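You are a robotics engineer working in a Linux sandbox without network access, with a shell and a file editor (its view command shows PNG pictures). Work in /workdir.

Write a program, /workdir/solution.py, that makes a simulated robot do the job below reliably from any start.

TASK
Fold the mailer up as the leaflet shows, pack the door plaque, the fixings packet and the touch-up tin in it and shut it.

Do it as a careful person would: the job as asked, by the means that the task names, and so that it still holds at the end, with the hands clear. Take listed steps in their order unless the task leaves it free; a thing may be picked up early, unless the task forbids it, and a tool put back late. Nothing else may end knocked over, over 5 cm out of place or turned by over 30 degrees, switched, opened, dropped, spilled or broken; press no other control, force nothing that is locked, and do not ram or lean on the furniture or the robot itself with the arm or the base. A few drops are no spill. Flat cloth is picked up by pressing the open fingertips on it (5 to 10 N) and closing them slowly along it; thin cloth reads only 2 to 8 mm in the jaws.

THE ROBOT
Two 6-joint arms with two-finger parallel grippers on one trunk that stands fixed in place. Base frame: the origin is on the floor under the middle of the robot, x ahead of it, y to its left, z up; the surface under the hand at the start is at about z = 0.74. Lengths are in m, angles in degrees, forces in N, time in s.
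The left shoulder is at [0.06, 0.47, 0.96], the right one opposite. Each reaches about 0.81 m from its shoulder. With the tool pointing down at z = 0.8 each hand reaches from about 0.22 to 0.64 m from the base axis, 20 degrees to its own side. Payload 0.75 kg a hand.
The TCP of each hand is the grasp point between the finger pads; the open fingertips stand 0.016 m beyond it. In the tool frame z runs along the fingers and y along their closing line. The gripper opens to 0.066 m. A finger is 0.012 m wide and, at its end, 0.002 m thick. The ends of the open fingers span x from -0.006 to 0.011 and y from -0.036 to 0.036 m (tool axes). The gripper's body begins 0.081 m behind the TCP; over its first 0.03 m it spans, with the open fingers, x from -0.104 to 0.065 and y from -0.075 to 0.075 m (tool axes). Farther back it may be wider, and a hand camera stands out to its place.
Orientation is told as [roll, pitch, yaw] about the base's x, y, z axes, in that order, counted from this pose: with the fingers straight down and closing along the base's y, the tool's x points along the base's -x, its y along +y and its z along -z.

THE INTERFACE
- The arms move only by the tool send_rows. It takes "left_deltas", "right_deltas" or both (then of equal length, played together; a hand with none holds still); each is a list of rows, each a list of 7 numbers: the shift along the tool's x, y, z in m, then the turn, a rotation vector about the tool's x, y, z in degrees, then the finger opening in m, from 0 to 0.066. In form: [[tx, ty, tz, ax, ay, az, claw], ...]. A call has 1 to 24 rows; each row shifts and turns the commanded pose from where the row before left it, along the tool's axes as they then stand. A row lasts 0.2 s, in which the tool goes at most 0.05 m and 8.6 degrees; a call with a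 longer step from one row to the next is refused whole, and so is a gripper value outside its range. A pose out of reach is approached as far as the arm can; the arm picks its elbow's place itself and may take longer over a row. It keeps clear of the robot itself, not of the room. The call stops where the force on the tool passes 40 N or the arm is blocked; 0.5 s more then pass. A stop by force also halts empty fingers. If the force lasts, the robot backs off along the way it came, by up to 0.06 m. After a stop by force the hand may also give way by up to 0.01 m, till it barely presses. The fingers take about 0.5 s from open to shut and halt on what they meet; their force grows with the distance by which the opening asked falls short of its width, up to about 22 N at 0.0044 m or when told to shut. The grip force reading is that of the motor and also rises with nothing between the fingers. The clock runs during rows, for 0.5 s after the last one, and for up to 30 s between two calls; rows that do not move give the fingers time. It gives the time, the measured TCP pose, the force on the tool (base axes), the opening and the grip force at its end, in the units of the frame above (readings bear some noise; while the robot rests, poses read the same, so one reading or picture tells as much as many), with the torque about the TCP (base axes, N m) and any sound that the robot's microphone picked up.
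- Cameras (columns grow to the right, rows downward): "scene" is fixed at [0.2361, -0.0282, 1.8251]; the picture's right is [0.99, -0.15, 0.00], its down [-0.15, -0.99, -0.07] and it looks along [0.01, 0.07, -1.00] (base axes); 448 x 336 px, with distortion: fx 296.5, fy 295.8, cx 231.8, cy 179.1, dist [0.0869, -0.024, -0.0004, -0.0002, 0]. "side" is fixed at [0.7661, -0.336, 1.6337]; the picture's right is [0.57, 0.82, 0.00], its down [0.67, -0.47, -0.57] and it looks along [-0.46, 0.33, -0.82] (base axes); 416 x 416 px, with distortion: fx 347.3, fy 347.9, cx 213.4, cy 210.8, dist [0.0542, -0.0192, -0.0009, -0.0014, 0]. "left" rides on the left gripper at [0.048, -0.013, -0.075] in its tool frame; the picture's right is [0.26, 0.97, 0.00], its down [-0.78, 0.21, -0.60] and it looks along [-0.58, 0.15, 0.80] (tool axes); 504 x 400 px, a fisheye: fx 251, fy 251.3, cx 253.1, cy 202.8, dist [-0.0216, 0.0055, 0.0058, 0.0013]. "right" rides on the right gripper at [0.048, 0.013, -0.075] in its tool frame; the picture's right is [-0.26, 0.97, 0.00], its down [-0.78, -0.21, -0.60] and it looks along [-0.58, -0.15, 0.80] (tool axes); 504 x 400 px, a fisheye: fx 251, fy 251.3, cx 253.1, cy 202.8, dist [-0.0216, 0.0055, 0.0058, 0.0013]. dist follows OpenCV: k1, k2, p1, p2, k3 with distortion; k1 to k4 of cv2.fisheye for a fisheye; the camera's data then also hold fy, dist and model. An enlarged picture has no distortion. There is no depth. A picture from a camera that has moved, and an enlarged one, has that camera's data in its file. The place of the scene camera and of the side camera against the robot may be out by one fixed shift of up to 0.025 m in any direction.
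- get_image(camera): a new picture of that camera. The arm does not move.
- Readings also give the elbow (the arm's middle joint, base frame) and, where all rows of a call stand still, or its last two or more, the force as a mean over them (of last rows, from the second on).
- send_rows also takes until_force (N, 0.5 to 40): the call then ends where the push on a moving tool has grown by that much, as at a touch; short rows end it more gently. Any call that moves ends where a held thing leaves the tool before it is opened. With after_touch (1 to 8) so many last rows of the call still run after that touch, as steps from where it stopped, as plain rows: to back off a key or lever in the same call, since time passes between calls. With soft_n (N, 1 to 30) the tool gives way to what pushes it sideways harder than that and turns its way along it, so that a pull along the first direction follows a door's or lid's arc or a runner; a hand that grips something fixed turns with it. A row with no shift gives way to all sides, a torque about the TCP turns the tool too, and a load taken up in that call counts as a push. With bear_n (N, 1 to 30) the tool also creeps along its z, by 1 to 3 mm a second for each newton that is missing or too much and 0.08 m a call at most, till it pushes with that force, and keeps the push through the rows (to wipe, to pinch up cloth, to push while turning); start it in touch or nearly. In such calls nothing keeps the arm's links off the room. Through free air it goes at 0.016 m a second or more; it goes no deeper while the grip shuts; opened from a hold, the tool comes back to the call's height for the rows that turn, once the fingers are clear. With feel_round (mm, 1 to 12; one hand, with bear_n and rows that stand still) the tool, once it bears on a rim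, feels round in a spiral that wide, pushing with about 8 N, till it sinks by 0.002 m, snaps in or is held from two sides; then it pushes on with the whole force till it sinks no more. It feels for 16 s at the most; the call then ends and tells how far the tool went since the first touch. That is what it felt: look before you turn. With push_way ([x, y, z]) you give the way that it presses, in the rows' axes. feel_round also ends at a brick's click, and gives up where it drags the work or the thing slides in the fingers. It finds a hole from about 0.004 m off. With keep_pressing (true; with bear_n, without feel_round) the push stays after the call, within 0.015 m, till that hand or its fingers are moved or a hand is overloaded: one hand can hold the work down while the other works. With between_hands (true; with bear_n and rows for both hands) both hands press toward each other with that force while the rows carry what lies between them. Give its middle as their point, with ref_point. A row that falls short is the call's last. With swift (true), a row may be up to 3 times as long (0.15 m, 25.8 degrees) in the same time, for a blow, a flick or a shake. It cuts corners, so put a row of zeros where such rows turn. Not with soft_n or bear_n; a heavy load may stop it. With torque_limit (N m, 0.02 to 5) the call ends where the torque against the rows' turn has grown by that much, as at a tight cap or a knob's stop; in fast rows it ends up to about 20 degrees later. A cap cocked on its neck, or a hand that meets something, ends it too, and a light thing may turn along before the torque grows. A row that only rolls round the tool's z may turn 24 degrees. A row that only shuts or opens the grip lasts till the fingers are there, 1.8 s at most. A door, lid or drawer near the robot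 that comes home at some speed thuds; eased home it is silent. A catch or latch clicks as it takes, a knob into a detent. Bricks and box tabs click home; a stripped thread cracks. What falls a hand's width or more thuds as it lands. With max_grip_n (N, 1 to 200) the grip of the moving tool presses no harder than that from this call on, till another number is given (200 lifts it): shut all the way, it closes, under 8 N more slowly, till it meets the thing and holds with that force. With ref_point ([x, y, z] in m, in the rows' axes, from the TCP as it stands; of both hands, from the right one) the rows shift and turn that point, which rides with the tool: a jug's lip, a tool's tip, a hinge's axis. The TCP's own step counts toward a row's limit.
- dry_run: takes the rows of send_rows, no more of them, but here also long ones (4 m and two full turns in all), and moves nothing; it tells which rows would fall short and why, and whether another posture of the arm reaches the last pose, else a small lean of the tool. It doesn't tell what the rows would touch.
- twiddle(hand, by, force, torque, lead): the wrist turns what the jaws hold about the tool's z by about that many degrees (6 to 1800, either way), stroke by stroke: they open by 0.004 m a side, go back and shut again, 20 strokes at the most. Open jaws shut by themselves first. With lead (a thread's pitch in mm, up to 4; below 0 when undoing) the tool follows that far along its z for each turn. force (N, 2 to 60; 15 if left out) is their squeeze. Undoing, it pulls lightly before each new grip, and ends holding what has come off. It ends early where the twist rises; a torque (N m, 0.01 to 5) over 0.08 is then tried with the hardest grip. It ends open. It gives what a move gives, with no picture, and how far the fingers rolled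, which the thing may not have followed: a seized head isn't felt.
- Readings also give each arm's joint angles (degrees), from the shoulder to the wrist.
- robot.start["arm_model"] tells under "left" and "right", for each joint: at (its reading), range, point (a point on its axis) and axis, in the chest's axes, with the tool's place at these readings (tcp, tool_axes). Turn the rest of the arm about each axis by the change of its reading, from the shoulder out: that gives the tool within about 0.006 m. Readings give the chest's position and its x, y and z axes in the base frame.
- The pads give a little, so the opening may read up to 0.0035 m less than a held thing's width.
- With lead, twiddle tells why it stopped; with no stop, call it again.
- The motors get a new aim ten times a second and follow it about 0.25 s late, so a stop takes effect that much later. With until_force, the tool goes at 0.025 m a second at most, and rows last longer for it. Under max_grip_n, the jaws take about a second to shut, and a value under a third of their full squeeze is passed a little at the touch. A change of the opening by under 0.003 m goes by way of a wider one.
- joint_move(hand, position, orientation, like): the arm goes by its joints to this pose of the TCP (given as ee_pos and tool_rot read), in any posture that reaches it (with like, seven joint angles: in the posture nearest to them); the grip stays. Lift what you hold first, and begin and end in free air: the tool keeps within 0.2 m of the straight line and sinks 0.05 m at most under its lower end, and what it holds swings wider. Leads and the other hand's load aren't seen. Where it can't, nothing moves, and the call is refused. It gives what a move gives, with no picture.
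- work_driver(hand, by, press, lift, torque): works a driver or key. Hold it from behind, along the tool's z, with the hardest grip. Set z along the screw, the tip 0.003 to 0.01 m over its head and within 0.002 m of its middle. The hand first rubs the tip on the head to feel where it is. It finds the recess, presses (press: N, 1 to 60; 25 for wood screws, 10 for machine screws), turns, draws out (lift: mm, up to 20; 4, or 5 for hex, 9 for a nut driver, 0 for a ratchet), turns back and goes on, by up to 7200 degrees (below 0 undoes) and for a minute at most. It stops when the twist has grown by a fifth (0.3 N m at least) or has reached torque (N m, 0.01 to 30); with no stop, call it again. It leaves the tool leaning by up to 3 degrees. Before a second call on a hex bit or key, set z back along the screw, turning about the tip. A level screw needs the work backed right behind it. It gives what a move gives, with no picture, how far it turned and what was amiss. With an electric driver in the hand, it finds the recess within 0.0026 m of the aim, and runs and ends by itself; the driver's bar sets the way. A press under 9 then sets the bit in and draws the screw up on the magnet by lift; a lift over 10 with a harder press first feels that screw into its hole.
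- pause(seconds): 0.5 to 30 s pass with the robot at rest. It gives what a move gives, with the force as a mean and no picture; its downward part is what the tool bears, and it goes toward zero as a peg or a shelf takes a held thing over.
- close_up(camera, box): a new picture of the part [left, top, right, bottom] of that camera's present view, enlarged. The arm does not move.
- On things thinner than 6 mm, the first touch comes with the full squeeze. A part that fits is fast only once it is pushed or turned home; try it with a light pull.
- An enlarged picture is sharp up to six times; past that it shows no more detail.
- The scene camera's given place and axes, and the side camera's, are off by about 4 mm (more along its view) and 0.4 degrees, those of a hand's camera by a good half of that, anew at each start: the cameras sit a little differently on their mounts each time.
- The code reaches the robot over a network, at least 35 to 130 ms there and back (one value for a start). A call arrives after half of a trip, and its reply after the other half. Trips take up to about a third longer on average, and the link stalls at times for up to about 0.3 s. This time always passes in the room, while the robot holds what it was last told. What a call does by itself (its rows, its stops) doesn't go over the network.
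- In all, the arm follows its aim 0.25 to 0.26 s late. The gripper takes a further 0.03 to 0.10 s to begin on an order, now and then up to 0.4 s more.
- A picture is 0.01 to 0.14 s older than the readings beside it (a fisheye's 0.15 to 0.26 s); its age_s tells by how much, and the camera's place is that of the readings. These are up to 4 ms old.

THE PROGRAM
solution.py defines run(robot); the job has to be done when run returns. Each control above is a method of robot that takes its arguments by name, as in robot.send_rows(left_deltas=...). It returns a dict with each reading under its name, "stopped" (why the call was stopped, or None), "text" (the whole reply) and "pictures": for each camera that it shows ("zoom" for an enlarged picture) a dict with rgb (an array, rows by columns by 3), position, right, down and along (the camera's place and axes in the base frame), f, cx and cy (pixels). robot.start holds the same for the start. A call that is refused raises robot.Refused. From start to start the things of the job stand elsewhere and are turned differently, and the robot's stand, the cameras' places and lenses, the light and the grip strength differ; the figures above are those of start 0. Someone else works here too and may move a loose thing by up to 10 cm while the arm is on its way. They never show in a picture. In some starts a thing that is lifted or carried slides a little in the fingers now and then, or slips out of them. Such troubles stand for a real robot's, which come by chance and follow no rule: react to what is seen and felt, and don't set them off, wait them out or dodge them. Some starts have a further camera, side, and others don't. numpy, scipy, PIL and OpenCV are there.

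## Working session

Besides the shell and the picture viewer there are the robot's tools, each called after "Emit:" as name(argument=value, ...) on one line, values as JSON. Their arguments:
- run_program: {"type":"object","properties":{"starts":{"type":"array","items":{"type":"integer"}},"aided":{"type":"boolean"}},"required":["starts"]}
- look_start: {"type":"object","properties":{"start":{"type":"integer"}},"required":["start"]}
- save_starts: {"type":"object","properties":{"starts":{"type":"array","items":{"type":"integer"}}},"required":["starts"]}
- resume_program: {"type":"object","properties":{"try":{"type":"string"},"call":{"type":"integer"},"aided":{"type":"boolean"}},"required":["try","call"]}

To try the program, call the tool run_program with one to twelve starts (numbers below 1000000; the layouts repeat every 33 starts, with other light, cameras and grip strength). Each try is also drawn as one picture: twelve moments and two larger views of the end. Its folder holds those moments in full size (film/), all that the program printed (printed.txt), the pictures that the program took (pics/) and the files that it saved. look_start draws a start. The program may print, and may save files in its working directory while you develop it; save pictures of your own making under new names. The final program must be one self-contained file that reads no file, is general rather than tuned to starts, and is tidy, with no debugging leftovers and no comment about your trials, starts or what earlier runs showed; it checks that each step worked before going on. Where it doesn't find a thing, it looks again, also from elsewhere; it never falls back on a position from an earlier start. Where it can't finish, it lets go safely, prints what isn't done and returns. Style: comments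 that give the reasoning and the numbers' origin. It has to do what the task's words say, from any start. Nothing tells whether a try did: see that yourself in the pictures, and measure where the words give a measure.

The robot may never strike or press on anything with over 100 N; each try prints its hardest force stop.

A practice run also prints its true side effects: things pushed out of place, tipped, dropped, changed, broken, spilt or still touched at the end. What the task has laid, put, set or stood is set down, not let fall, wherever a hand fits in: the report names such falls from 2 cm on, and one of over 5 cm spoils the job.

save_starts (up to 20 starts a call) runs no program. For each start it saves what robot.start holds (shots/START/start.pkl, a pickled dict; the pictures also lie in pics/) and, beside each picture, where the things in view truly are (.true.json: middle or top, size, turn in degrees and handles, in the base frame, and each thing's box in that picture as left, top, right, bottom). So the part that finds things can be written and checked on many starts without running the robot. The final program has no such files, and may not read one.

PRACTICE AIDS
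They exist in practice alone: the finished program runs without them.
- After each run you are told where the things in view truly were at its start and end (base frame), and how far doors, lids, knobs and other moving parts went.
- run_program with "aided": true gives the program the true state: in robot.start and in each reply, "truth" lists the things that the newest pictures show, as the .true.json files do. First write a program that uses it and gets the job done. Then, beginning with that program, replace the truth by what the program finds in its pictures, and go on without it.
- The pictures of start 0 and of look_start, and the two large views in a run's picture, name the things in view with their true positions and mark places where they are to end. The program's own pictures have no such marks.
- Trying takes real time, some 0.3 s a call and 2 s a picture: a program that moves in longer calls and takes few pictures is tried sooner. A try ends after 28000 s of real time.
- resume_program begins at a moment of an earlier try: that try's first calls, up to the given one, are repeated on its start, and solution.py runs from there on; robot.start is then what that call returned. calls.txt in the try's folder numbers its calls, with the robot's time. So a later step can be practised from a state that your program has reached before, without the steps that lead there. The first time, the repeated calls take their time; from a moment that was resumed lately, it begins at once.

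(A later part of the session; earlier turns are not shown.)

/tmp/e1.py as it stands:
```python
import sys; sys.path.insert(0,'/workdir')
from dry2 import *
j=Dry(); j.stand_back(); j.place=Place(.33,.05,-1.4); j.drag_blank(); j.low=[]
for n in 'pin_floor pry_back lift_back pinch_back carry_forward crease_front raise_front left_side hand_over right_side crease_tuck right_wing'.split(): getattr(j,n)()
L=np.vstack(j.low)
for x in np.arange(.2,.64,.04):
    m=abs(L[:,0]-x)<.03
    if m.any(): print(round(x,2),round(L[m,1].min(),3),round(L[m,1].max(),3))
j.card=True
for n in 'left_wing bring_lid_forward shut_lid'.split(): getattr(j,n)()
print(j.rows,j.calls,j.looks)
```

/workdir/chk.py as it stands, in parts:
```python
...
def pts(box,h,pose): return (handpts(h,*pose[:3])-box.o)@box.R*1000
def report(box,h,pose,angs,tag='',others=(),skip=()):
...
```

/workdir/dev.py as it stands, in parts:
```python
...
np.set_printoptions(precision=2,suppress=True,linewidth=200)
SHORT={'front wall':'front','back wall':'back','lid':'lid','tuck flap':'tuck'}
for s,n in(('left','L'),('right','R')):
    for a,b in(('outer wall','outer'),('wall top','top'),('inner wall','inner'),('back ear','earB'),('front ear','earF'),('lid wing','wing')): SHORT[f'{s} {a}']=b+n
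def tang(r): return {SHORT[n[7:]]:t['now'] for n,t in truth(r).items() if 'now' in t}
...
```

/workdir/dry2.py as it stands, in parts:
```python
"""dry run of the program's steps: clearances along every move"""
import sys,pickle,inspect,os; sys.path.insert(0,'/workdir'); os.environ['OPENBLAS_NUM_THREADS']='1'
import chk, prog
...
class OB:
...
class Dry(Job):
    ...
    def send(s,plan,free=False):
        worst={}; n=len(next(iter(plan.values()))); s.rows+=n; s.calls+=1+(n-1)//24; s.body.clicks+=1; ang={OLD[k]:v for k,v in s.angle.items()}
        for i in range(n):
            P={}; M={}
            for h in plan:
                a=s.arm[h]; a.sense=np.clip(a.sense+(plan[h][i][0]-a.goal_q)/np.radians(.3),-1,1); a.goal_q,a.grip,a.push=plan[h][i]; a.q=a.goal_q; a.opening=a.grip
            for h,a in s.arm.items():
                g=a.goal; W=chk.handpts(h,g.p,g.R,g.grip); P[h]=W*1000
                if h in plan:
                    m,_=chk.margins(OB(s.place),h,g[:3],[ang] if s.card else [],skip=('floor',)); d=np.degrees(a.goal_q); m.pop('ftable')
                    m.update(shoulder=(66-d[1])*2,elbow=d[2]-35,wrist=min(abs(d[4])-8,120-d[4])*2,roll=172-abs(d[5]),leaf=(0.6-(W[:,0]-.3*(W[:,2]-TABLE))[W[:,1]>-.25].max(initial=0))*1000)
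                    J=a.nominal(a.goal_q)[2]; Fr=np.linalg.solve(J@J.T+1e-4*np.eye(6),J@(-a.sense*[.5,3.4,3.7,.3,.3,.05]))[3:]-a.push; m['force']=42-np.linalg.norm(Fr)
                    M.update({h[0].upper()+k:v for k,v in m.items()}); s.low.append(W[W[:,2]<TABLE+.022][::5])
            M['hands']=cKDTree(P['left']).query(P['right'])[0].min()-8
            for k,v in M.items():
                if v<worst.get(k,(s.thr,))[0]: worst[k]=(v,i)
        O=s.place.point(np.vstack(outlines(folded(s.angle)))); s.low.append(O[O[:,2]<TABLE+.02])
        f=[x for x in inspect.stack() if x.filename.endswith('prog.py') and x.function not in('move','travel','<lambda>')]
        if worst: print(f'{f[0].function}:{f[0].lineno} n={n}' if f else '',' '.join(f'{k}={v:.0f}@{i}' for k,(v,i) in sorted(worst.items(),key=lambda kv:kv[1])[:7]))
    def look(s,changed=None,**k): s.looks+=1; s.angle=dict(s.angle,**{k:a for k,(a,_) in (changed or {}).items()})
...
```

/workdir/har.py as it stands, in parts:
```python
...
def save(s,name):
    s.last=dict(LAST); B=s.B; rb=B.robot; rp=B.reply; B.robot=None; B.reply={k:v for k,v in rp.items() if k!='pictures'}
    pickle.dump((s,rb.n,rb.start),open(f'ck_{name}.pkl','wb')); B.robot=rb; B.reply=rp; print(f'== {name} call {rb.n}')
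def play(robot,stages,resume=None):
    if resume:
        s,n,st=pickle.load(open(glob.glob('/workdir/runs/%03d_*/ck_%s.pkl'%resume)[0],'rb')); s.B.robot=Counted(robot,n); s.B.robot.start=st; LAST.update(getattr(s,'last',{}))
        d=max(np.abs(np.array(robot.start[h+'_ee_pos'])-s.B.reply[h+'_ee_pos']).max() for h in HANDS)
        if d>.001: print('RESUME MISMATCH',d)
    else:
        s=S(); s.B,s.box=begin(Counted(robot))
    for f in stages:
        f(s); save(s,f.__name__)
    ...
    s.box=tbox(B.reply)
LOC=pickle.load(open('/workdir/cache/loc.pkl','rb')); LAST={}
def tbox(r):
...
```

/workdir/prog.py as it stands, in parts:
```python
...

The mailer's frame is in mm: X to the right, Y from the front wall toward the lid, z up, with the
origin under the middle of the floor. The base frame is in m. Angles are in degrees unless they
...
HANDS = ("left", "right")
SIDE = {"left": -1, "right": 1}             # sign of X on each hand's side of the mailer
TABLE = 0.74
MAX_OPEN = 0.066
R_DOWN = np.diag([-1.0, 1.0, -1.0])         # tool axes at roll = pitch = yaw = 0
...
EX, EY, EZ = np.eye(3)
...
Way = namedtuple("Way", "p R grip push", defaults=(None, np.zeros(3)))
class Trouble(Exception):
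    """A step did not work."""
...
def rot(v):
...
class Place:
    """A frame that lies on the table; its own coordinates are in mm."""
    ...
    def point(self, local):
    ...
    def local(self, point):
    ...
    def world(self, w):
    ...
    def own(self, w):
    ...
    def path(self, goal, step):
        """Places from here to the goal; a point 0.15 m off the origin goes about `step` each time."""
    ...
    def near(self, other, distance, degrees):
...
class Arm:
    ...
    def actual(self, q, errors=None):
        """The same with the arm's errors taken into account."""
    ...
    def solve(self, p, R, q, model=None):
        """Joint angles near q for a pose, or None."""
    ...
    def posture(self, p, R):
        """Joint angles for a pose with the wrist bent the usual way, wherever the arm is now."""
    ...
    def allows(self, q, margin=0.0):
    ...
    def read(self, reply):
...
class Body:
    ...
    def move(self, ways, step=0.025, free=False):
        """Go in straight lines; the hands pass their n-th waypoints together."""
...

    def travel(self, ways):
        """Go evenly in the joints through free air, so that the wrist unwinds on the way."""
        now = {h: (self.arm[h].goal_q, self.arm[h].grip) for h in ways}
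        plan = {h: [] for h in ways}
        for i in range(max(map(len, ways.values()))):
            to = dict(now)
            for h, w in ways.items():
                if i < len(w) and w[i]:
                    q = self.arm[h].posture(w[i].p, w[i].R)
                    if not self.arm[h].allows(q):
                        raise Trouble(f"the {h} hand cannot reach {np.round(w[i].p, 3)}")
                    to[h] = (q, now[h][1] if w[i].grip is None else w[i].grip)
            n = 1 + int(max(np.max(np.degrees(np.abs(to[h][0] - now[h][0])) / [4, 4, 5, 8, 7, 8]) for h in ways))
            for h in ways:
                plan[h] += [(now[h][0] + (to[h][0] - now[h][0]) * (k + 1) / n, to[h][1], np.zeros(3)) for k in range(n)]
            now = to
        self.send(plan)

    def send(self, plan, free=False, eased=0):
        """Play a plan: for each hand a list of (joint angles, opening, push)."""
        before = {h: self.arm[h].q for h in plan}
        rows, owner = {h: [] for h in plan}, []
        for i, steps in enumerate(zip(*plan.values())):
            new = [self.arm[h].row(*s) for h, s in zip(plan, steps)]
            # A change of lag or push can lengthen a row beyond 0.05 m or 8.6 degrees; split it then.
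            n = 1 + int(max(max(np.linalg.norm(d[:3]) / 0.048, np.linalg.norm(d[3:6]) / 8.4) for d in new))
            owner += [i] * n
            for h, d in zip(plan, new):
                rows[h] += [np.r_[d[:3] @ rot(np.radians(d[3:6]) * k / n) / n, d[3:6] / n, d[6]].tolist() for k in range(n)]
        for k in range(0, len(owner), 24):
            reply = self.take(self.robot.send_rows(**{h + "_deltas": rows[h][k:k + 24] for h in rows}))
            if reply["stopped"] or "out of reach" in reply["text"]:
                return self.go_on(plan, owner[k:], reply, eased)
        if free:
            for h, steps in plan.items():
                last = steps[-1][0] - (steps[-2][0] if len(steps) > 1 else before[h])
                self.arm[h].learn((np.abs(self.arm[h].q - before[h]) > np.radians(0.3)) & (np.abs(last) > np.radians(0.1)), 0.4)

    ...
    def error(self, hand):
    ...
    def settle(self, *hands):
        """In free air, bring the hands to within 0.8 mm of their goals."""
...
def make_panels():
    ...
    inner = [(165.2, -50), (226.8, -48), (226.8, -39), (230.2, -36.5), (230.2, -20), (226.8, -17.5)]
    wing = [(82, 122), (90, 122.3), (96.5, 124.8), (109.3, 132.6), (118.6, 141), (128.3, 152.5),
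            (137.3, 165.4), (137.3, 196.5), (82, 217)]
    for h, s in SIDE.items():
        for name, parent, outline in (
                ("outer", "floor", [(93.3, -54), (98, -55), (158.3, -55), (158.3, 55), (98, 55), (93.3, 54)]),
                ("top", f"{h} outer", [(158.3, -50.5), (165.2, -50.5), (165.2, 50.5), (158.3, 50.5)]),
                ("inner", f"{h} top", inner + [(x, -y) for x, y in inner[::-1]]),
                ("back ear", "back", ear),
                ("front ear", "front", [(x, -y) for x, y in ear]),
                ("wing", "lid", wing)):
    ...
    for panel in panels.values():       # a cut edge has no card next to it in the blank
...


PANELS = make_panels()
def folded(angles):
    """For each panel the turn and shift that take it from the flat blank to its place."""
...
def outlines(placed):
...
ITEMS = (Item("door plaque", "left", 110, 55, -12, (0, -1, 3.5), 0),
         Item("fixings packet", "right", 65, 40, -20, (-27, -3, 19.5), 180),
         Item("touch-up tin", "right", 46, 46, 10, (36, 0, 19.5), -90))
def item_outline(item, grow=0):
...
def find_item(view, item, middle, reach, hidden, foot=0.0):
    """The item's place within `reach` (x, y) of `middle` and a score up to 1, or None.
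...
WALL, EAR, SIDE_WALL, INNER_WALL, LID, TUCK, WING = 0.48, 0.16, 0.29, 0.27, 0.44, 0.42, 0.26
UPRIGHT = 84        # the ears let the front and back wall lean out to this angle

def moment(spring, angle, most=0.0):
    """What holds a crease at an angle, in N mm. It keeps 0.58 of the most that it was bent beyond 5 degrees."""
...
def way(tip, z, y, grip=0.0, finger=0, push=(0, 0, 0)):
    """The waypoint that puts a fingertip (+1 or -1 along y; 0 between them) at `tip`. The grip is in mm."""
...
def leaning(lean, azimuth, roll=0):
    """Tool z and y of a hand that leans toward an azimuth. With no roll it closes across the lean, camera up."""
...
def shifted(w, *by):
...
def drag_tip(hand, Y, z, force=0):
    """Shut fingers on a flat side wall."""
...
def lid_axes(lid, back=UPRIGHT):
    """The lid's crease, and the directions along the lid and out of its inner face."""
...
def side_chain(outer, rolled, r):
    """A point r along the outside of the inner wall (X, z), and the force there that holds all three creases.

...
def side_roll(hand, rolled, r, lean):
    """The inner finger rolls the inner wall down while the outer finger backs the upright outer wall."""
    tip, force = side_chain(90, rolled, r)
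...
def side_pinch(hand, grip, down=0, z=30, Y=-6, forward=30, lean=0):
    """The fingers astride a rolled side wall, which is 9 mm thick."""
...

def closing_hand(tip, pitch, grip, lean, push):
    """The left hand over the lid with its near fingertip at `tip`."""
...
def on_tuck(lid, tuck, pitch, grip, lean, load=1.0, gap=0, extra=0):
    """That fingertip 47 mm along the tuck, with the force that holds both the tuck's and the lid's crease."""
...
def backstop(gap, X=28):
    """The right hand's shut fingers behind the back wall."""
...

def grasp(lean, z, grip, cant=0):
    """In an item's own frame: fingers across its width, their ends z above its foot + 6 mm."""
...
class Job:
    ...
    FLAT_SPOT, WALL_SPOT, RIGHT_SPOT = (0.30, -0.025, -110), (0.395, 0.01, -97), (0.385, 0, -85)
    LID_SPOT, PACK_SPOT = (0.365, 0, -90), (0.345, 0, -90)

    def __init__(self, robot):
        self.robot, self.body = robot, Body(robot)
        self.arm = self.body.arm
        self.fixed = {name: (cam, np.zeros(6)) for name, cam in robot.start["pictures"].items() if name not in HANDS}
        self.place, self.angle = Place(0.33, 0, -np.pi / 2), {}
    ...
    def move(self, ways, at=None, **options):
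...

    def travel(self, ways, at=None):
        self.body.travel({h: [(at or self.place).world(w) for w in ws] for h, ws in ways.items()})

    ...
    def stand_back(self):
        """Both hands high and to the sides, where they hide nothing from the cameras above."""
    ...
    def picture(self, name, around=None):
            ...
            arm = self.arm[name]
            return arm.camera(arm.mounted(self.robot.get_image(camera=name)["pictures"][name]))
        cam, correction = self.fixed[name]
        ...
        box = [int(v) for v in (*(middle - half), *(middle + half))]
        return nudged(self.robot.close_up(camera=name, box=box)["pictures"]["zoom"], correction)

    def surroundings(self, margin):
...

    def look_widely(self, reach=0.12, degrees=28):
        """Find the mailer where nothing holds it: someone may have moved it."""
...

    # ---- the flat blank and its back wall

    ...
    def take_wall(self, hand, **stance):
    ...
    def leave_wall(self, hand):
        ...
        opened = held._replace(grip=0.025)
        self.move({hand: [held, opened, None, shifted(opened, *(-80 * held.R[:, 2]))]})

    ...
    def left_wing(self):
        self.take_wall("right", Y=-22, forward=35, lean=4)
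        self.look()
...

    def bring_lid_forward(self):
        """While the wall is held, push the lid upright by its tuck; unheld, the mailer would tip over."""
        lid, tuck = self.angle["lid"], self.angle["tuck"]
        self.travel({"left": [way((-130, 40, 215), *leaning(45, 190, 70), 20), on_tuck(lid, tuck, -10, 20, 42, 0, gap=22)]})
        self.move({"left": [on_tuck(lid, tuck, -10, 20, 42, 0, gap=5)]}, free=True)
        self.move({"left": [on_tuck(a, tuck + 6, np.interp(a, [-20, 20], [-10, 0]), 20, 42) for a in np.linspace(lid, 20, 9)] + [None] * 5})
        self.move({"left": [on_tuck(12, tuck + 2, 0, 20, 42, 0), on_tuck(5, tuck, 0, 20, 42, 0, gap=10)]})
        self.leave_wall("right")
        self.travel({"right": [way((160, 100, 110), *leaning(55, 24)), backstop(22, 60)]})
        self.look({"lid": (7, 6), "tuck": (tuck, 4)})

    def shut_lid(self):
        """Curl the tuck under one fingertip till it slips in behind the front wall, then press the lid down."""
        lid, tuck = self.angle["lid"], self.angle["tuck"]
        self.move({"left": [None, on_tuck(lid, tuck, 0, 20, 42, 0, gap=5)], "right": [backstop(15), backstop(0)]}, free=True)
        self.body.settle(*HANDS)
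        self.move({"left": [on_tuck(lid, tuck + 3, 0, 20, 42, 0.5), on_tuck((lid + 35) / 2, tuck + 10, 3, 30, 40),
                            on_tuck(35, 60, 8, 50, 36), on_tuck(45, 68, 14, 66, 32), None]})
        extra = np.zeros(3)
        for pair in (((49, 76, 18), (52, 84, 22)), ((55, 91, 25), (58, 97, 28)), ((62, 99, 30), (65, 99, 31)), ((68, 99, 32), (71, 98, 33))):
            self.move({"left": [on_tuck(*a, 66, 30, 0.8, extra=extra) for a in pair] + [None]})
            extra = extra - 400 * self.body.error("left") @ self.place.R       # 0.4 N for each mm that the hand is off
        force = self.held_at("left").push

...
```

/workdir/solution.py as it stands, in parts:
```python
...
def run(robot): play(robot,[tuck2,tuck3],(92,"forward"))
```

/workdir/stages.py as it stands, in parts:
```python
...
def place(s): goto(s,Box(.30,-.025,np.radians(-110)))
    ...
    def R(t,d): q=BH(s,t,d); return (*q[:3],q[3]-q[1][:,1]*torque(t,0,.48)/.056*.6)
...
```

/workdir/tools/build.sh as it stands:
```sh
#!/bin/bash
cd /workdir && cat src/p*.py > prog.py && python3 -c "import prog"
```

```bash
cd /workdir && cat > /tmp/e2.py <<'EOF'
import sys; sys.path.insert(0,'/workdir')
from dry2 import *
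j=Dry(); j.place=Place(.345,0,-np.pi/2); B=OB(j.place)
ang=dict(back=84,front=84,tuck=48,wingL=91,wingR=91,outerL=90,outerR=90,topL=82,topR=82,innerL=99,innerR=99,earFL=90,earFR=90,earBL=90,earBR=90)
for Y,f,l in((-22,35,4),(-15,32,5),(-15,28,5),(-10,25,6),(-20,25,6)):
    H=j.place.world(side_pinch('right',0,Y=Y,forward=f,lean=l))
    for lid in(-20,15,22): chk.report(B,'right',H[:3],[dict(ang,lid=lid)],f'{Y,f,l} {lid}',skip=('outerR','innerR','topR','earFR','earBR','floor'))
H=j.place.world(side_pinch('right',0,Y=-15,forward=30,lean=5)); O=chk.pts(B,'right',H[:3])
for lid in(-22,0,20):
  for pitch in(-10,5):
    for lean in(15,25,35,45,55):
        w=j.place.world(on_tuck(lid,48,pitch,20,lean)); chk.report(B,'left',w[:3],[dict(ang,lid=lid)],f'{lid,pitch,lean}',others=[O])
EOF
python3 /tmp/e2.py
```

```text
(-22, 35, 4) -20 right stand=-2 front=0 force=13 wingR=39 topL=40 [69, 32, 110, -60, 37, 119]
(-22, 35, 4) 15 right stand=-2 front=0 tuck=9 force=13 wingR=25 [69, 32, 110, -60, 37, 119]
(-22, 35, 4) 22 right stand=-2 front=0 tuck=1 force=13 lid=24 [69, 32, 110, -60, 37, 119]
(-15, 32, 5) -20 right front=0 stand=6 force=12 wingR=26 topL=40 [66, 31, 109, -55, 34, 113]
(-15, 32, 5) 15 right front=0 tuck=4 stand=6 force=12 wingR=17 [66, 31, 109, -55, 34, 113]
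(-15, 32, 5) 22 right front=0 tuck=2 stand=6 lid=10 force=12 [66, 31, 109, -55, 34, 113]
(-15, 28, 5) -20 right front=1 force=12 stand=13 wingR=16 topL=40 [65, 31, 108, -46, 33, 104]
(-15, 28, 5) 15 right front=1 tuck=3 lid=11 force=12 wingR=12 [65, 31, 108, -46, 33, 104]
(-15, 28, 5) 22 right front=1 tuck=3 lid=3 wingR=10 force=12 [65, 31, 108, -46, 33, 104]
(-10, 25, 6) -20 right front=7 wingR=7 force=12 stand=20 topL=40 [63, 31, 107, -40, 31, 96]
(-10, 25, 6) 15 right lid=0 wingR=4 tuck=5 front=7 force=12 [63, 31, 107, -40, 31, 96]
(-10, 25, 6) 22 right wingR=2 lid=2 tuck=4 front=7 force=12 [63, 31, 107, -40, 31, 96]
(-20, 25, 6) -20 right front=0 stand=12 force=12 wingR=13 topL=40 [64, 30, 109, -41, 31, 98]
(-20, 25, 6) 15 right front=0 tuck=6 lid=9 wingR=9 stand=12 [64, 30, 109, -41, 31, 98]
(-20, 25, 6) 22 right front=0 lid=1 tuck=5 wingR=6 stand=12 [64, 30, 109, -41, 31, 98]
(-22, -10, 15) left ik=-99 tuck=15 back=39 lid=40 earBR=42 None
(-22, -10, 25) left ik=-99 tuck=10 back=39 lid=40 earBL=40 None
(-22, -10, 35) left force=-43 tuck=5 elbow=6 shoulder=36 back=39 [41, 48, 41, 33, 75, -50]
(-22, -10, 45) left force=-14 tuck=0 elbow=22 back=39 earBL=39 [39, 42, 57, 45, 63, -61]
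(-22, -10, 55) left force=-4 tuck=0 elbow=33 back=39 earBL=39 [38, 39, 68, 59, 56, -75]
(-22, 5, 15) left ik=-99 tuck=11 back=39 earBR=39 lid=40 None
(-22, 5, 25) left force=-35 tuck=6 elbow=9 back=39 earBL=39 [47, 44, 44, 14, 70, -46]
(-22, 5, 35) left force=-12 tuck=0 elbow=24 back=39 earBL=39 [45, 38, 59, 25, 57, -56]
(-22, 5, 45) left force=-3 tuck=0 elbow=35 back=39 earBL=39 [42, 34, 70, 41, 47, -70]
(-22, 5, 55) left tuck=0 force=2 back=39 earBL=39 lid=40 [40, 33, 77, 60, 43, -89]
(0, -10, 15) left ik=-99 tuck=24 back=39 earBR=39 lid=40 None
(0, -10, 25) left force=-32 elbow=11 tuck=19 back=39 earBL=39 [48, 44, 46, 24, 79, -42]
(0, -10, 35) left force=-10 tuck=14 elbow=27 back=39 earBL=39 [45, 37, 62, 34, 65, -51]
(0, -10, 45) left force=-1 tuck=7 elbow=38 back=39 earBL=39 [43, 32, 73, 47, 55, -64]
(0, -10, 55) left tuck=0 force=4 lid=38 back=39 earBL=39 [41, 30, 82, 63, 49, -80]
(0, 5, 15) left force=-32 elbow=11 tuck=18 back=39 lid=40 [54, 42, 46, 5, 78, -37]
(0, 5, 25) left force=-10 tuck=12 elbow=26 back=39 lid=40 [52, 34, 61, 13, 62, -43]
(0, 5, 35) left force=-1 tuck=7 elbow=38 back=39 lid=40 [49, 29, 73, 25, 50, -54]
(0, 5, 45) left tuck=1 force=4 back=39 earBL=39 lid=40 [47, 26, 82, 42, 41, -71]
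(0, 5, 55) left tuck=0 force=7 back=39 earBL=39 lid=40 [44, 26, 90, 65, 37, -93]
(20, -10, 15) left force=-30 elbow=12 tuck=35 back=39 lid=40 [54, 43, 47, 17, 84, -36]
(20, -10, 25) left force=-8 elbow=28 tuck=31 back=39 lid=40 [51, 35, 63, 24, 69, -43]
(20, -10, 35) left force=1 tuck=25 back=39 lid=40 innerL=40 [49, 30, 75, 35, 57, -53]
(20, -10, 45) left force=6 tuck=17 back=39 lid=40 innerL=40 [47, 27, 85, 50, 48, -67]
(20, -10, 55) left tuck=3 force=9 lid=35 back=39 earBL=39 [45, 26, 94, 69, 44, -86]
(20, 5, 15) left force=-10 elbow=26 tuck=27 lid=40 outerR=40 [58, 35, 61, 4, 69, -33]
(20, 5, 25) left force=-0 tuck=22 elbow=39 lid=40 innerL=40 [56, 29, 74, 12, 55, -40]
(20, 5, 35) left force=5 tuck=16 lid=40 innerL=40 wingL=40 [54, 24, 84, 25, 42, -52]
(20, 5, 45) left force=8 tuck=10 back=39 lid=40 innerL=40 [51, 22, 93, 45, 34, -72]
(20, 5, 55) left tuck=3 force=10 lid=37 back=39 innerL=40 [49, 22, 100, 73, 32, -100]
```

```bash
cd /workdir && python3 - <<'EOF'
p='/workdir/src/p4_poses.py'; s=open(p).read()
s=s.replace('''def closing_hand(''','''def behind_lid(lid, gap=0, X=-60, force=0):
    """The left hand's shut fingers behind the lid, 80 mm from its crease."""
    hinge, along, inward = lid_axes(lid)
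    t = (lid + 20) / 80
    return way(hinge + 80 * along + X * EX - (3 + gap) * inward, *leaning(82 - 27 * t, 152 + 8 * t), push=force * inward)


def closing_hand(''')
open(p,'w').write(s)
p='/workdir/src/p1_base.py'; s=open(p).read()
s=s.replace('''    def travel(self, ways):
        """Go evenly in the joints through free air, so that the wrist unwinds on the way."""''','''    def travel(self, ways, straight=False):
        """Go evenly in the joints through free air, so that the wrist unwinds on the way.

        With `straight` the TCP keeps to straight lines meanwhile.
        """''')
s=s.replace('''                plan[h] += [(now[h][0] + (to[h][0] - now[h][0]) * (k + 1) / n, to[h][1], np.zeros(3)) for k in range(n)]
''','''                arm, first, last = self.arm[h], now[h][0], to[h][0]
                for t in np.arange(1, n + 1) / n:
                    q = first + (last - first) * t
                    if straight:
                        level = arm.solve(arm.actual(first)[0] * (1 - t) + arm.actual(last)[0] * t, arm.actual(q)[1], q)
                        q = level if arm.allows(level) and np.abs(level - q).max() < 0.5 else q
                    plan[h].append((q, to[h][1], np.zeros(3)))
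''')
open(p,'w').write(s)
p='/workdir/src/p5_job.py'; s=open(p).read()
s=s.replace('''    def travel(self, ways, at=None):
        self.body.travel({h: [(at or self.place).world(w) for w in ws] for h, ws in ways.items()})''','''    def travel(self, ways, at=None, **options):
        self.body.travel({h: [(at or self.place).world(w) for w in ws] for h, ws in ways.items()}, **options)''')
s=s.replace("shifted(opened, *(-80 * held.R[:, 2]))]","shifted(opened, 0, -35, 70)]")
s=s.replace('self.take_wall("right", Y=-22, forward=35, lean=4)','self.take_wall("right", Y=-7, forward=31, lean=5)')
a=s.index("    def bring_lid_forward"); b=s.index("        extra = np.zeros(3)")
s=s[:a]+'''    def bring_lid_forward(self):
        """While the wall is held, push the lid upright; unheld, the mailer would tip over."""
        lid = self.angle["lid"]
        self.travel({"left": [behind_lid(lid, 25, -140)]})
        self.move({"left": [behind_lid(lid, 12)]}, free=True)
        self.move({"left": [behind_lid(a, force=1.5) for a in np.linspace(lid, 18, 9)] + [None] * 6})
        self.move({"left": [behind_lid(10), behind_lid(2, 6), behind_lid(2, 15, -140)]})
        self.leave_wall("right")
        self.travel({"left": [way((-130, 0, 205), *leaning(45, 190, 70), 20)],
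                     "right": [way((170, 100, 110), *leaning(55, 24)), backstop(30, 80)]})
        self.look({"lid": (5, 7)})

    def shut_lid(self):
        """Curl the tuck under one fingertip till it slips in behind the front wall, then press the lid down."""
        lid, tuck = self.angle["lid"], self.angle["tuck"]
        self.travel({"left": [on_tuck(lid, tuck, 4, 20, 44, 0, gap=20)]})
        self.move({"left": [on_tuck(lid, tuck, 4, 20, 44, 0, gap=5)], "right": [backstop(22)]}, free=True)
        self.body.settle(*HANDS)
        # From about 45 degrees on the push turns backward, so the other hand then backs the mailer.
        self.move({"left": [on_tuck(lid, tuck + 3, 4, 20, 44, 0.5), on_tuck((lid + 35) / 2, tuck + 10, 4, 30, 41),
                            on_tuck(35, 60, 8, 50, 36), on_tuck(45, 68, 14, 66, 32), None],
                   "right": [None, backstop(12), backstop(3), backstop(0)]})
'''+s[b:]
a=s.index("    # ---- the flat blank and its back wall")
s=s[:a]+'''    # ---- the things to pack

    def spot_item(self, item, views, middle=(0.44, 0), reach=(0.28, 0.56)):
        mailer = [self.place.point(p) for p in outlines(folded(self.angle))]
        found = [find_item(view, item, middle, reach, mailer) for view in views]
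        return max(filter(None, found), key=lambda f: f[1], default=(None, 0))

    def find_items(self, items):
        """Look for items all over the table, from one lookout after the other till each is plain to see."""
        best = {item: (None, 0) for item in items}
        for lookout in (None, (0.24, 0.16), (0.40, 0.28)):
            if lookout is None:
                self.stand_back()
            else:
                self.body.travel({h: [Way(np.array([lookout[0], -s * lookout[1], 1.05]), R_DOWN)] for h, s in SIDE.items()})
            for name in ("scene", *HANDS[::-1]):
                unsure = [item for item in items if best[item][1] < 0.55]
                if unsure:
                    view = self.view(name)
                    for item in unsure:
                        best[item] = max(best[item], self.spot_item(item, [view]), key=lambda f: f[1])
            if min(score for _, score in best.values()) > 0.45:
                break
        for item, (at, _) in best.items():
            if at is None:
                raise Trouble(f"the {item.name} is not to be seen")
            self.items[item] = at

    def awkwardness(self, hand, w):
        """How badly a pose near the table suits the arm and its surroundings; 0 is easy, from 10 on unfit."""
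        arm = self.arm[hand]
        q = arm.posture(w.p, w.R)
        if not arm.allows(q, 0.12) or not arm.allows(arm.solve(w.p + 0.07 * EZ, w.R, q), 0.05):
            return np.inf
        x, y, z = (w.p + GRIPPER @ w.R.T).T
        stand = np.maximum(x - 0.21, z - 0.85).min()
        leaflet = (x - 0.3 * (z - TABLE))[y > -0.25].max(initial=0) - 0.59
        elbow, wrist, roll = np.degrees(q[[2, 4, 5]])
        return (max(0, -stand) * 1000 + max(0, leaflet) * 300 + max(0, 55 - elbow) / 4 + max(0, 20 - wrist) / 2
                + max(0, abs(roll) - 120) / 15 + abs(roll) / 200)

    def choose_grasp(self, item, at, stances):
        """The easiest turn of the item's frame and (lean, cant) of the hand, with its awkwardness."""
        turns = np.radians(np.arange(0, 360, 180 if item.length > item.width else 20))
        options = [(Place(*at.xyr[:2], at.yaw + t), stance) for t in turns for stance in stances]
        costs = [self.awkwardness(item.hand, p.world(grasp(*stance, 0, 66))) + abs(stance[0]) / 40 + abs(stance[1]) / 4 for p, stance in options]
        return (*options[int(np.argmin(costs))], min(costs))

    def holds(self, item):
        return abs(1000 * self.arm[item.hand].opening - item.width + 1.5) < 4.5

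    def pick(self, item, stances):
        """Take an item and lift it 30 mm. Gives the stance, or None if none of them reaches it."""
        hand, wide = item.hand, min(item.width + 22, 66)
        for _ in range(6):
            at, stance, cost = self.choose_grasp(item, self.items[item], stances)
            if cost > 10:
                return None
            self.body.travel({hand: [self.raised(hand, TABLE + 0.12), at.world(grasp(*stance, 60, wide))]})
            seen, _ = self.spot_item(item, [self.view(hand)], at.xyr[:2], (0.13, 0.13))
            if seen is None:
                self.find_items([item])
                continue
            self.items[item] = seen
            twist = (seen.yaw - at.yaw + np.pi / 2) % np.pi - np.pi / 2 if item.length > item.width else 0
            seen = Place(*seen.xyr[:2], at.yaw + twist)
            if not seen.near(at, 0.02, 15):
                continue
            self.move({hand: [grasp(*stance, 24, wide)]}, at=seen, free=True)
            self.body.settle(hand)
            self.move({hand: [grasp(*stance, 0, wide), None]}, at=seen, step=0.01)
            if self.body.error(hand)[2] < 0.006:        # else a finger stands on the item
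                self.move({hand: [grasp(*stance, 0, 0), None, None, None, grasp(*stance, 30, 0)]}, at=seen, step=0.015)
                if self.holds(item):
                    return stance
                self.move({hand: [grasp(*stance, 4, 0), grasp(*stance, 4, wide), None]}, at=seen)
            self.move({hand: [grasp(*stance, 60, wide)]}, at=seen)
        raise Trouble(f"the {item.name} could not be picked up")

    def raised(self, hand, z):
        goal = self.arm[hand].goal
        return Way(np.r_[goal.p[:2], max(goal.p[2], z)], goal.R)

    def set_down(self, item, stance, at, foot, rise):
        """Lower the held item till it stands `foot` mm above the table, let go and rise."""
        loose = item.width + 7
        self.move({item.hand: [grasp(*stance, foot + 8, 0), grasp(*stance, foot, 0), None]}, at=at, step=0.012)
        self.move({item.hand: [grasp(*stance, foot, loose), None, None, None, grasp(*stance, foot + rise, loose)]}, at=at, step=0.02)

    def in_the_way(self, item):
        """Does the item lie where the blank, or a hand's body close to the table, will pass?"""
        outline = self.items[item].point(item_outline(item))
        goal = Place(*self.FLAT_SPOT[:2], np.radians(self.FLAT_SPOT[2]))
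        blank = np.vstack([p.points for p in PANELS.values()])
        swept = np.vstack([p.point(blank) for p in self.place.path(goal, 0.02)])
        x, y, _ = outline.T
        return (np.linalg.norm(outline[:, None] - swept, axis=2).min() < 0.02
                or any(np.any((x0 < x) & (x < x1) & (y0 < y) & (y < y1)) for x0, x1, y0, y1 in self.WORK_AREAS))

    def set_aside(self, item):
        """Put an item on a free spot beside the work, turned so that it is easy to pack from there."""
        others = [p.origin[:2] for other, p in self.items.items() if other != item]
        spots = [spot for spot in self.ASIDE[item.hand] if all(np.linalg.norm(spot - p) > 0.095 for p in others)]
        for _ in range(3):
            stance = self.pick(item, [(lean, cant) for lean in (0, -12, 12, -22, 22, -32) for cant in (0, -8, 8)])
            if stance is None:
                raise Trouble(f"the {item.name} is out of reach")
            options = [Place(*spot, yaw) for spot in spots[:2] for yaw in np.radians(np.arange(0, 360, 30))]
            at = min(options, key=lambda p: self.awkwardness(item.hand, p.world(grasp(*stance, 0, 66)))
                     + self.choose_grasp(item._replace(length=item.length + 1), p, [(item.lean, 0)])[2])
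            self.travel({item.hand: [grasp(*stance, 30, 0)]}, at=at, straight=True)
            if self.holds(item):
                self.set_down(item, stance, at, 0, 70)
                self.items[item] = at
                return
            self.find_items([item])
        raise Trouble(f"the {item.name} keeps slipping out of the fingers")

    def clear_table(self):
        self.find_items(ITEMS)
        moved = [self.set_aside(item) for item in ITEMS if self.in_the_way(item)]
        if moved:
            self.body.travel({h: [self.raised(h, TABLE + 0.15)] for h in HANDS})
        self.body.travel({h: [self.place.world(drag_tip(h, 0, 130))] for h in HANDS})

    def pack(self, item):
        hand, s, foot = item.hand, SIDE[item.hand], item.berth[2]
        for _ in range(4):
            stance = self.pick(item, [(item.lean, 0)])
            if stance is None:
                self.set_aside(item)
                continue
            berth = Place(*self.place.point(item.berth)[:2], self.place.yaw + np.radians(item.berth_turn))

            def beside(X, z):
                return self.place.world(shifted(self.place.own(berth.world(grasp(*stance, z, 0))), s * X, 0, 0))

            # It is carried low, and only lifted over the 68 mm wall at the last moment.
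            self.body.travel({hand: [beside(230, 30)]}, straight=True)
            if self.holds(item):
                self.body.move({hand: [beside(175, 82), beside(0, 82)]}, free=True)
                self.body.settle(hand)
            if self.holds(item):
                self.set_down(item, stance, berth, foot, 82 - foot)
                self.body.move({hand: [beside(200, 100)._replace(grip=MAX_OPEN)]})
                del self.items[item]
                self.look()
                return
            self.body.move({hand: [beside(230, 100)]})
            self.find_items([item])
        raise Trouble(f"the {item.name} keeps slipping out of the fingers")

    def pack_items(self):
        for item in ITEMS:
            self.pack(item)

'''+s[a:]
s=s.replace('''    LID_SPOT, PACK_SPOT = (0.365, 0, -90), (0.345, 0, -90)
''','''    LID_SPOT, PACK_SPOT = (0.365, 0, -90), (0.345, 0, -90)
    # What the card and the low parts of the hands sweep there (x from, to, y from, to), and spots outside of it.
    WORK_AREAS = ((0.1, 0.62, -0.30, 0.27), (0.32, 0.44, -0.385, 0), (0.40, 0.52, 0, 0.385))
    ASIDE = {"left": np.array([(0.30, 0.36)]),
             "right": np.array([(0.50, -0.36), (0.39, -0.44), (0.27, -0.38), (0.52, -0.46), (0.28, -0.47)])}
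''')
s+='''

STEPS = (("survey", "finding the blank"), ("clear_table", "making room"), ("drag_blank", "placing the blank"),
         ("pin_floor", "raising the back wall"), ("pry_back", "raising the back wall"), ("lift_back", "raising the back wall"),
         ("pinch_back", "raising the back wall"), ("carry_forward", "raising the front wall"),
         ("crease_front", "raising the front wall"), ("raise_front", "raising the front wall"),
         ("left_side", "folding the left side"), ("hand_over", "folding the left side"), ("right_side", "folding the right side"),
         ("crease_tuck", "folding the lid's flaps"), ("right_wing", "folding the lid's flaps"), ("pack_items", "packing"),
         ("left_wing", "shutting the lid"), ("bring_lid_forward", "shutting the lid"), ("shut_lid", "shutting the lid"))
'''
open(p,'w').write(s)
p='/workdir/src/p4_poses.py'; s=open(p).read()
s=s.replace("def grasp(lean, z, grip, cant=0):","def grasp(lean, cant, z, grip):")
s=s.replace('''UPRIGHT = 84 ''','''# The outermost corners of the gripper's body in the tool's frame: rail, camera and motor.
GRIPPER = np.array([(x, s * y, z) for s in (1, -1) for x, y, z in
                    ((20, 73, -72), (-20, 73, -72), (65, 27, -64), (-104, 23, -84), (-104, 23, -135))]) / 1000
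UPRIGHT = 84 ''')
open(p,'w').write(s)
EOF
tools/build.sh
cat > dv.py <<'EOF'
"""development wrapper: logs estimates against the truth, saves pictures and checkpoints"""
import sys,os,glob,pickle,time,traceback,inspect; sys.path.insert(0,'/workdir')
import prog
from prog import *
np.set_printoptions(precision=1,suppress=True,linewidth=220)
NAME={'front wall':'front','back wall':'back','lid':'lid','tuck flap':'tuck'}
for h in HANDS:
    for a,b in(('outer wall','outer'),('wall top','top'),('inner wall','inner'),('back ear','back ear'),('front ear','front ear'),('lid wing','wing')): NAME[f'{h} {a}']=f'{h} {b}'
def short(k): return k if ' ' not in k else k[0].upper()+''.join(w[0] for w in k.split()[1:])
LOC=pickle.load(open('/workdir/cache/loc.pkl','rb'))
OLD={'front':'front','back':'back','lid':'lid','tuck':'tuck'}
for h,n in(('left','L'),('right','R')):
    for a,b in(('outer','outer'),('top','top'),('inner','inner'),('back ear','earB'),('front ear','earF'),('wing','wing')): OLD[f'{h} {a}']=b+n
def tang(T): return {NAME[n[7:]]:t['now'] for n,t in T.items() if 'now' in t}
def tplace(T,last):
    now=tang(T); F=folded(dict(last,**now)); A,W=[],[]
    if 'mailer' in T: A.append([0,0]); W.append(T['mailer']['centre'][:2])
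    for n,t in T.items():
        if 'now' not in t: continue
        k=NAME[n[7:]]; j=k; ok=True
        while PANELS[j].parent: ok&=j in now; j=PANELS[j].parent
        if ok:
            for p,w in zip(LOC[OLD[k]],(t['centre'],t['pivot'])): A.append((F[k][0]@p+F[k][1])[:2]); W.append(w[:2])
    if not A or (len(A)<=3 and 'mailer' not in T): return None
    A=np.array(A)/1000; W=np.array(W); a,w=A-A.mean(0),W-W.mean(0)
    yaw=np.arctan2(np.sum(a[:,0]*w[:,1]-a[:,1]*w[:,0]),np.sum(a*w)) if len(A)>3 else np.radians(T['mailer']['yaw'])
    return Place(*(W.mean(0)-rot([0,0,yaw])[:2,:2]@A.mean(0)),yaw)
class Spy:
    def __init__(s,robot,n=0): s.__dict__.update(r=robot,n=n,start=robot.start,Refused=robot.Refused,T={},reply=None,wall={})
    def __getattr__(s,k):
        f=getattr(s.r,k)
        def g(**a):
            s.n+=1; t=time.time(); r=s.reply=f(**a); s.wall[k]=s.wall.get(k,0)+time.time()-t
            if k in('get_image','close_up'): s.T.update({t['name']:t for t in r.get('truth',[])})
            x=[l[:110] for l in r['text'].split('\n') if l.startswith(('stopped','heard')) or 'out of reach' in l]
            if x: print('   >>',where(),r['time'],x)
            return r
        return g
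def where():
    f=[x for x in inspect.stack(0) if x.filename.endswith('prog.py') and x.function not in('move','travel','send','go_on','<lambda>','<listcomp>','look','view','picture','look_widely')]
    return f'{f[0].function}:{f[0].lineno}' if f else ''
def pack_cam(c): return dict(c,rgb=cv2.imencode('.png',c['rgb'])[1])
def unpack_cam(c): return dict(c,rgb=cv2.imdecode(c['rgb'],1))
class Dev(Job):
    use_truth=False; count=0; gauge=None; last={}; keep=True
    def picture(s,name,around=None):
        c=Job.picture(s,name,around); s.pics=getattr(s,'pics',[])[-3:]+[(name,pack_cam(c))]; return c
    def truth(s):
        T=s.robot.T; s.last=dict(s.last,**tang(T)); p=tplace(T,s.last)
        if p is None: return None
        if s.gauge is None: return p
        a,b=s.gauge; return Place(*b.point(a.local(p.origin))[:2],p.yaw+b.yaw-a.yaw)
    def record(s,kind,prior,n):
        s.count+=1; p=s.truth(); now=tang(s.robot.T); o=f'#{s.count} {where()} {s.robot.reply["time"]:.0f}s'
        if p:
            o+=f' moved{ints(np.r_[prior[0].local(p.origin)[:2],np.degrees(p.yaw-prior[0].yaw)])} err{np.r_[p.local(s.place.origin)[:2],np.degrees(s.place.yaw-p.yaw)]}'
            t=s.robot.T.get('mailer',{}).get('tilt'); o+=f' TILT{t}' if t else ''
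            ch=prior[2] or {}
            o+=' '+' '.join(f'{short(k)}={v:.0f}({s.angle.get(k,0)-v:+.0f})' for k,v in now.items() if k in ch or abs(s.angle.get(k,0)-v)>5 or abs(v-prior[1].get(k,0))>5)
            if s.keep: pickle.dump(dict(kind=kind,where=where(),prior=prior,pics=s.pics[-n:],place=p,angles=dict(s.last),now=now,tilt=t,white=getattr(s,'white',None),arms={h:(a.q,a.opening,a.pose) for h,a in s.arm.items()}),open(f'look{s.count:03d}.pkl','wb'))
            if s.use_truth and s.gauge:
                s.place=p; s.angle=dict(s.angle,**{k:v for k,v in now.items() if k in s.angle})
        else:
            o+=f' at{ints(s.place.xyr*[1000,1000,57.3])} '+' '.join(f'{short(k)}={s.angle[k]:.0f}' for k in prior[2] or {})
            if s.keep: pickle.dump(dict(kind=kind,where=where(),prior=prior,pics=s.pics[-n:],place=s.place,angles=dict(s.angle),now={},tilt=0,white=getattr(s,'white',None)),open(f'look{s.count:03d}.pkl','wb'))
        print(o,f'sup{ints(np.sum(list(s.fit.support.values()),0))}')
    def look(s,changed=None,**k):
        s.robot.T.clear(); prior=(s.place,dict(s.angle),changed,k); Job.look(s,changed,**k); s.record('look',prior,len(k.get('cameras','abc')))
    def look_widely(s,*a):
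        s.robot.T.clear(); prior=(s.place,dict(s.angle),None,a); r=Job.look_widely(s,*a); s.record('wide',prior,1); return r
    def calibrate(s):
        ok=Job.calibrate(s); s.gauge=None; p=s.truth()
        if ok:
            print('misfit',np.array(s.misfit),'gauge',p and (s.place.xyr-p.xyr)*[1000,1000,57.3],'scene',s.fixed['scene'][1]*np.repeat([57.3,1000],3))
            for h,a in s.arm.items(): print(' ',h,np.degrees(a.errors[:6]),a.errors[6:9]*1e3)
            s.gauge=p and (p,s.place)
        return ok
    def spot_item(s,item,views,*a):
        r=Job.spot_item(s,item,views,*a); t=s.robot.T.get(item.name); e=''; s.count+=1; p=None
        if t and s.gauge:
            g,b=s.gauge; p=Place(*b.point(g.local(np.array(t['centre'])))[:2],np.radians(t['yaw'])+b.yaw-g.yaw)
            if r[0]: e=(r[0].xyr-p.xyr)*[1000,1000,57.3]; e[2]=(e[2]+90)%180-90 if item.length>46 else 0
        if s.keep: pickle.dump(dict(kind='item',item=item,args=a,pics=s.pics[-1:],place=s.place,angles=dict(s.angle),truth=p,white=getattr(s,'white',None)),open(f'item{s.count:03d}.pkl','wb'))
        print(f'#{s.count}',item.name[-6:],s.pics[-1][0],r[0] and ints(r[0].xyr*[1000,1000,57.3]),f'{r[1]:.2f}',e); return r
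def ints(v): return str(np.round(v).astype(int).tolist()).replace(' ','')
def save(j,name):
    spy=j.robot; j.robot=j.body.robot=None; pickle.dump((j,spy.n,spy.start),open(f'ck_{name}.pkl','wb')); j.robot=j.body.robot=spy; print(f'== {name} {spy.n}')
def play(robot,first=None,last=None,resume=None,use_truth=False):
    names=[n for n,_ in STEPS]
    if resume:
        j,n,start=pickle.load(open(glob.glob('/workdir/runs/%03d_*/ck_%s.pkl'%(resume,first))[0],'rb')); j.robot=j.body.robot=Spy(robot,n); j.robot.start=start; names=names[names.index(first)+1:]
    else: j=Dev(Spy(robot))
    j.use_truth=use_truth; t=time.time()
    try:
        for n in names:
            getattr(j,n)(); save(j,n)
            if n==last: break
    except Exception as e:
        print('FAILED',repr(e)); print(''.join(traceback.format_tb(e.__traceback__)[1:5]))
        for c in('scene',)+HANDS: j.picture(c,j.surroundings(.08))
    print('wall',round(time.time()-t),{k:round(v) for k,v in j.robot.wall.items()})
EOF
cat > tools/go.sh <<'EOF'
#!/bin/bash
# usage: go.sh "python kwargs for play"
cd /workdir; tools/build.sh || exit 1
printf 'import sys; sys.path.insert(0,"/workdir")\nfrom dv import *\ndef run(robot): play(robot,%s)\n' "$1" > solution.py; python3 -c "import solution"
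EOF
chmod +x tools/go.sh; tools/go.sh "use_truth=True"; python3 /tmp/e1.py | tail -14
```

```text
fold_wing:1546 n=27 Llid=0@14 LwingL=0@14
fold_wing:1548 n=10 Llid=0@0 LwingL=0@0
bring_lid_forward:1579 n=4 Lforce=3@3
bring_lid_forward:1580 n=15 Llid=0@0 LwingL=0@0 Ltuck=0@3 Lforce=3@0
bring_lid_forward:1581 n=6 LwingL=0@0 Llid=0@1 Ltuck=0@1
leave_wall:1560 n=10 RouterR=0@0 RtopR=0@0 RinnerR=0@0 RearFR=0@0 Rfront=2@0
bring_lid_forward:1583 n=32 RwingR=0@9
shut_lid:1594 n=8 Ltuck=0@0 Rlid=0@4 Rtuck=0@6 RwingR=0@6 Rback=1@6
shut_lid:1599 n=3 Ltuck=3@1
shut_lid:1607 n=6 Ltuck=0@4
shut_lid:1608 n=8 Ltuck=0@0 Rlid=0@0 Llid=0@5 Rtuck=1@0 RwingR=1@0 Rback=3@0
shut_lid:1611 n=13 Llid=0@0 Ltuck=0@0
stand_back:1071 n=16 Ltuck=0@0
1267 110 31
```

Emit:
run_program(starts=[27], aided=true)

```text
start 27: the program ran to its end; ended at 4 s after 5 calls; force stops 0; side effects: none; picture: runs/097_start27/film.png
truly, at the start (base frame, m): mailer middle [0.324, -0.002, 0.741], turned -87.0 degrees; door plaque middle [0.3, 0.336, 0.748], turned 127.0 degrees; mailer inside top [0.328, -0.002, 0.743], turned -87.0 degrees; fixings packet middle [0.381, -0.291, 0.748], turned 132.0 degrees; touch-up tin middle [0.486, -0.314, 0.748], turned -162.0 degrees; mailer left back ear middle [0.403, 0.116, 0.741], turned to 0.0 degrees (shut 90.0, open 0.0); mailer left lid wing middle [0.49, 0.112, 0.741], turned to 0.0 degrees (shut 90.0, open 0.0); mailer left outer wall middle [0.317, 0.124, 0.741], turned to -0.0 degrees (shut 90.0, open 0.0); mailer left wall top middle [0.316, 0.16, 0.741], turned to 0.0 degrees (shut 90.0, open 0.0); mailer back wall middle [0.41, 0.002, 0.741], turned to -0.0 degrees (shut 90.0, open 0.0); mailer left inner wall middle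 [0.314, 0.195, 0.741], turned to 0.0 degrees (shut 90.0, open 0.0); mailer lid middle [0.495, 0.006, 0.741], turned to -0.0 degrees (shut 90.0, open 0.0); mailer left front ear middle [0.233, 0.107, 0.741], turned to -0.0 degrees (shut 90.0, open 0.0); mailer tuck flap middle [0.576, 0.011, 0.741], turned to -0.0 degrees (shut 90.0, open 0.0); mailer front wall middle [0.238, -0.006, 0.741], turned to 0.0 degrees (shut 90.0, open 0.0); mailer right back ear middle [0.414, -0.111, 0.741], turned to 0.0 degrees (shut 90.0, open 0.0)
truly, at the end (base frame, m): mailer middle [0.324, -0.002, 0.741], turned -87.0 degrees; door plaque middle [0.3, 0.336, 0.748], turned 127.0 degrees; mailer inside top [0.328, -0.002, 0.743], turned -87.0 degrees; fixings packet middle [0.381, -0.291, 0.748], turned 132.0 degrees; touch-up tin middle [0.486, -0.314, 0.748], turned -162.0 degrees; mailer right inner wall middle [0.334, -0.199, 0.741], turned to 0.0 degrees (shut 90.0, open 0.0); mailer left inner wall middle [0.314, 0.195, 0.741], turned to 0.0 degrees (shut 90.0, open 0.0); mailer right wall top middle [0.332, -0.164, 0.741], turned to 0.0 degrees (shut 90.0, open 0.0); mailer left wall top middle [0.316, 0.16, 0.741], turned to 0.0 degrees (shut 90.0, open 0.0); mailer right outer wall middle [0.33, -0.128, 0.741], turned to -0.0 degrees (shut 90.0, open 0.0); mailer right front ear middle [0.244, -0.12, 0.741], turned to -0.0 degrees (shut 90.0, open 0.0); mailer left outer wall middle [0.317, 0.124, 0.741], turned to -0.0 degrees (shut 90.0, open 0.0); mailer left front ear middle [0.233, 0.107, 0.741], turned to -0.0 degrees (shut 90.0, open 0.0); mailer left back ear middle [0.403, 0.116, 0.741], turned to 0.0 degrees (shut 90.0, open 0.0); mailer right back ear middle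 [0.414, -0.111, 0.741], turned to 0.0 degrees (shut 90.0, open 0.0); name slat middle [0.31, -0.69, 0.761], turned -90.0 degrees
truly, parts that move: mailer left back ear turns from 90 (shut) to 0 (open) degrees: 0 at the start, 0 to 0 on the way, 0 at the end; mailer left lid wing turns from 90 (shut) to 0 (open) degrees: 0 at the start, 0 to 0 on the way, 0 at the end; mailer left outer wall turns from 90 (shut) to 0 (open) degrees: -0 at the start, -0 to -0 on the way, -0 at the end; mailer left wall top turns from 90 (shut) to 0 (open) degrees: 0 at the start, 0 to 0 on the way, 0 at the end; mailer back wall turns from 90 (shut) to 0 (open) degrees: -0 at the start, -0 to -0 on the way, -0 at the end; mailer left inner wall turns from 90 (shut) to 0 (open) degrees: 0 at the start, 0 to 0 on the way, 0 at the end; mailer lid turns from 90 (shut) to 0 (open) degrees: -0 at the start, -0 to -0 on the way, -0 at the end; mailer left front ear turns from 90 (shut) to 0 (open) degrees: -0 at the start, -0 to -0 on the way, -0 at the end
FAILED KeyError('time')
  File "/workdir/prog.py", line 1128, in survey
    self.look_widely(0.19, 44)
    ~~~~~~~~~~~~~~~~^^^^^^^^^^
  File "/workdir/dv.py", line 70, in look_widely
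    s.robot.T.clear(); prior=(s.place,dict(s.angle),None,a); r=Job.look_widely(s,*a); s.record('wide',prior,1); return r
                                                                                      ~~~~~~~~^^^^^^^^^^^^^^^^
  File "/workdir/dv.py", line 54, in record
    s.count+=1; p=s.truth(); now=tang(s.robot.T); o=f'#{s.count} {where()} {s.robot.reply["time"]:.0f}s'
                                                                            ~~~~~~~~~~~~~^^^^^^^^

wall 14 {'send_rows': 5, 'close_up': 3, 'get_image': 6}
```

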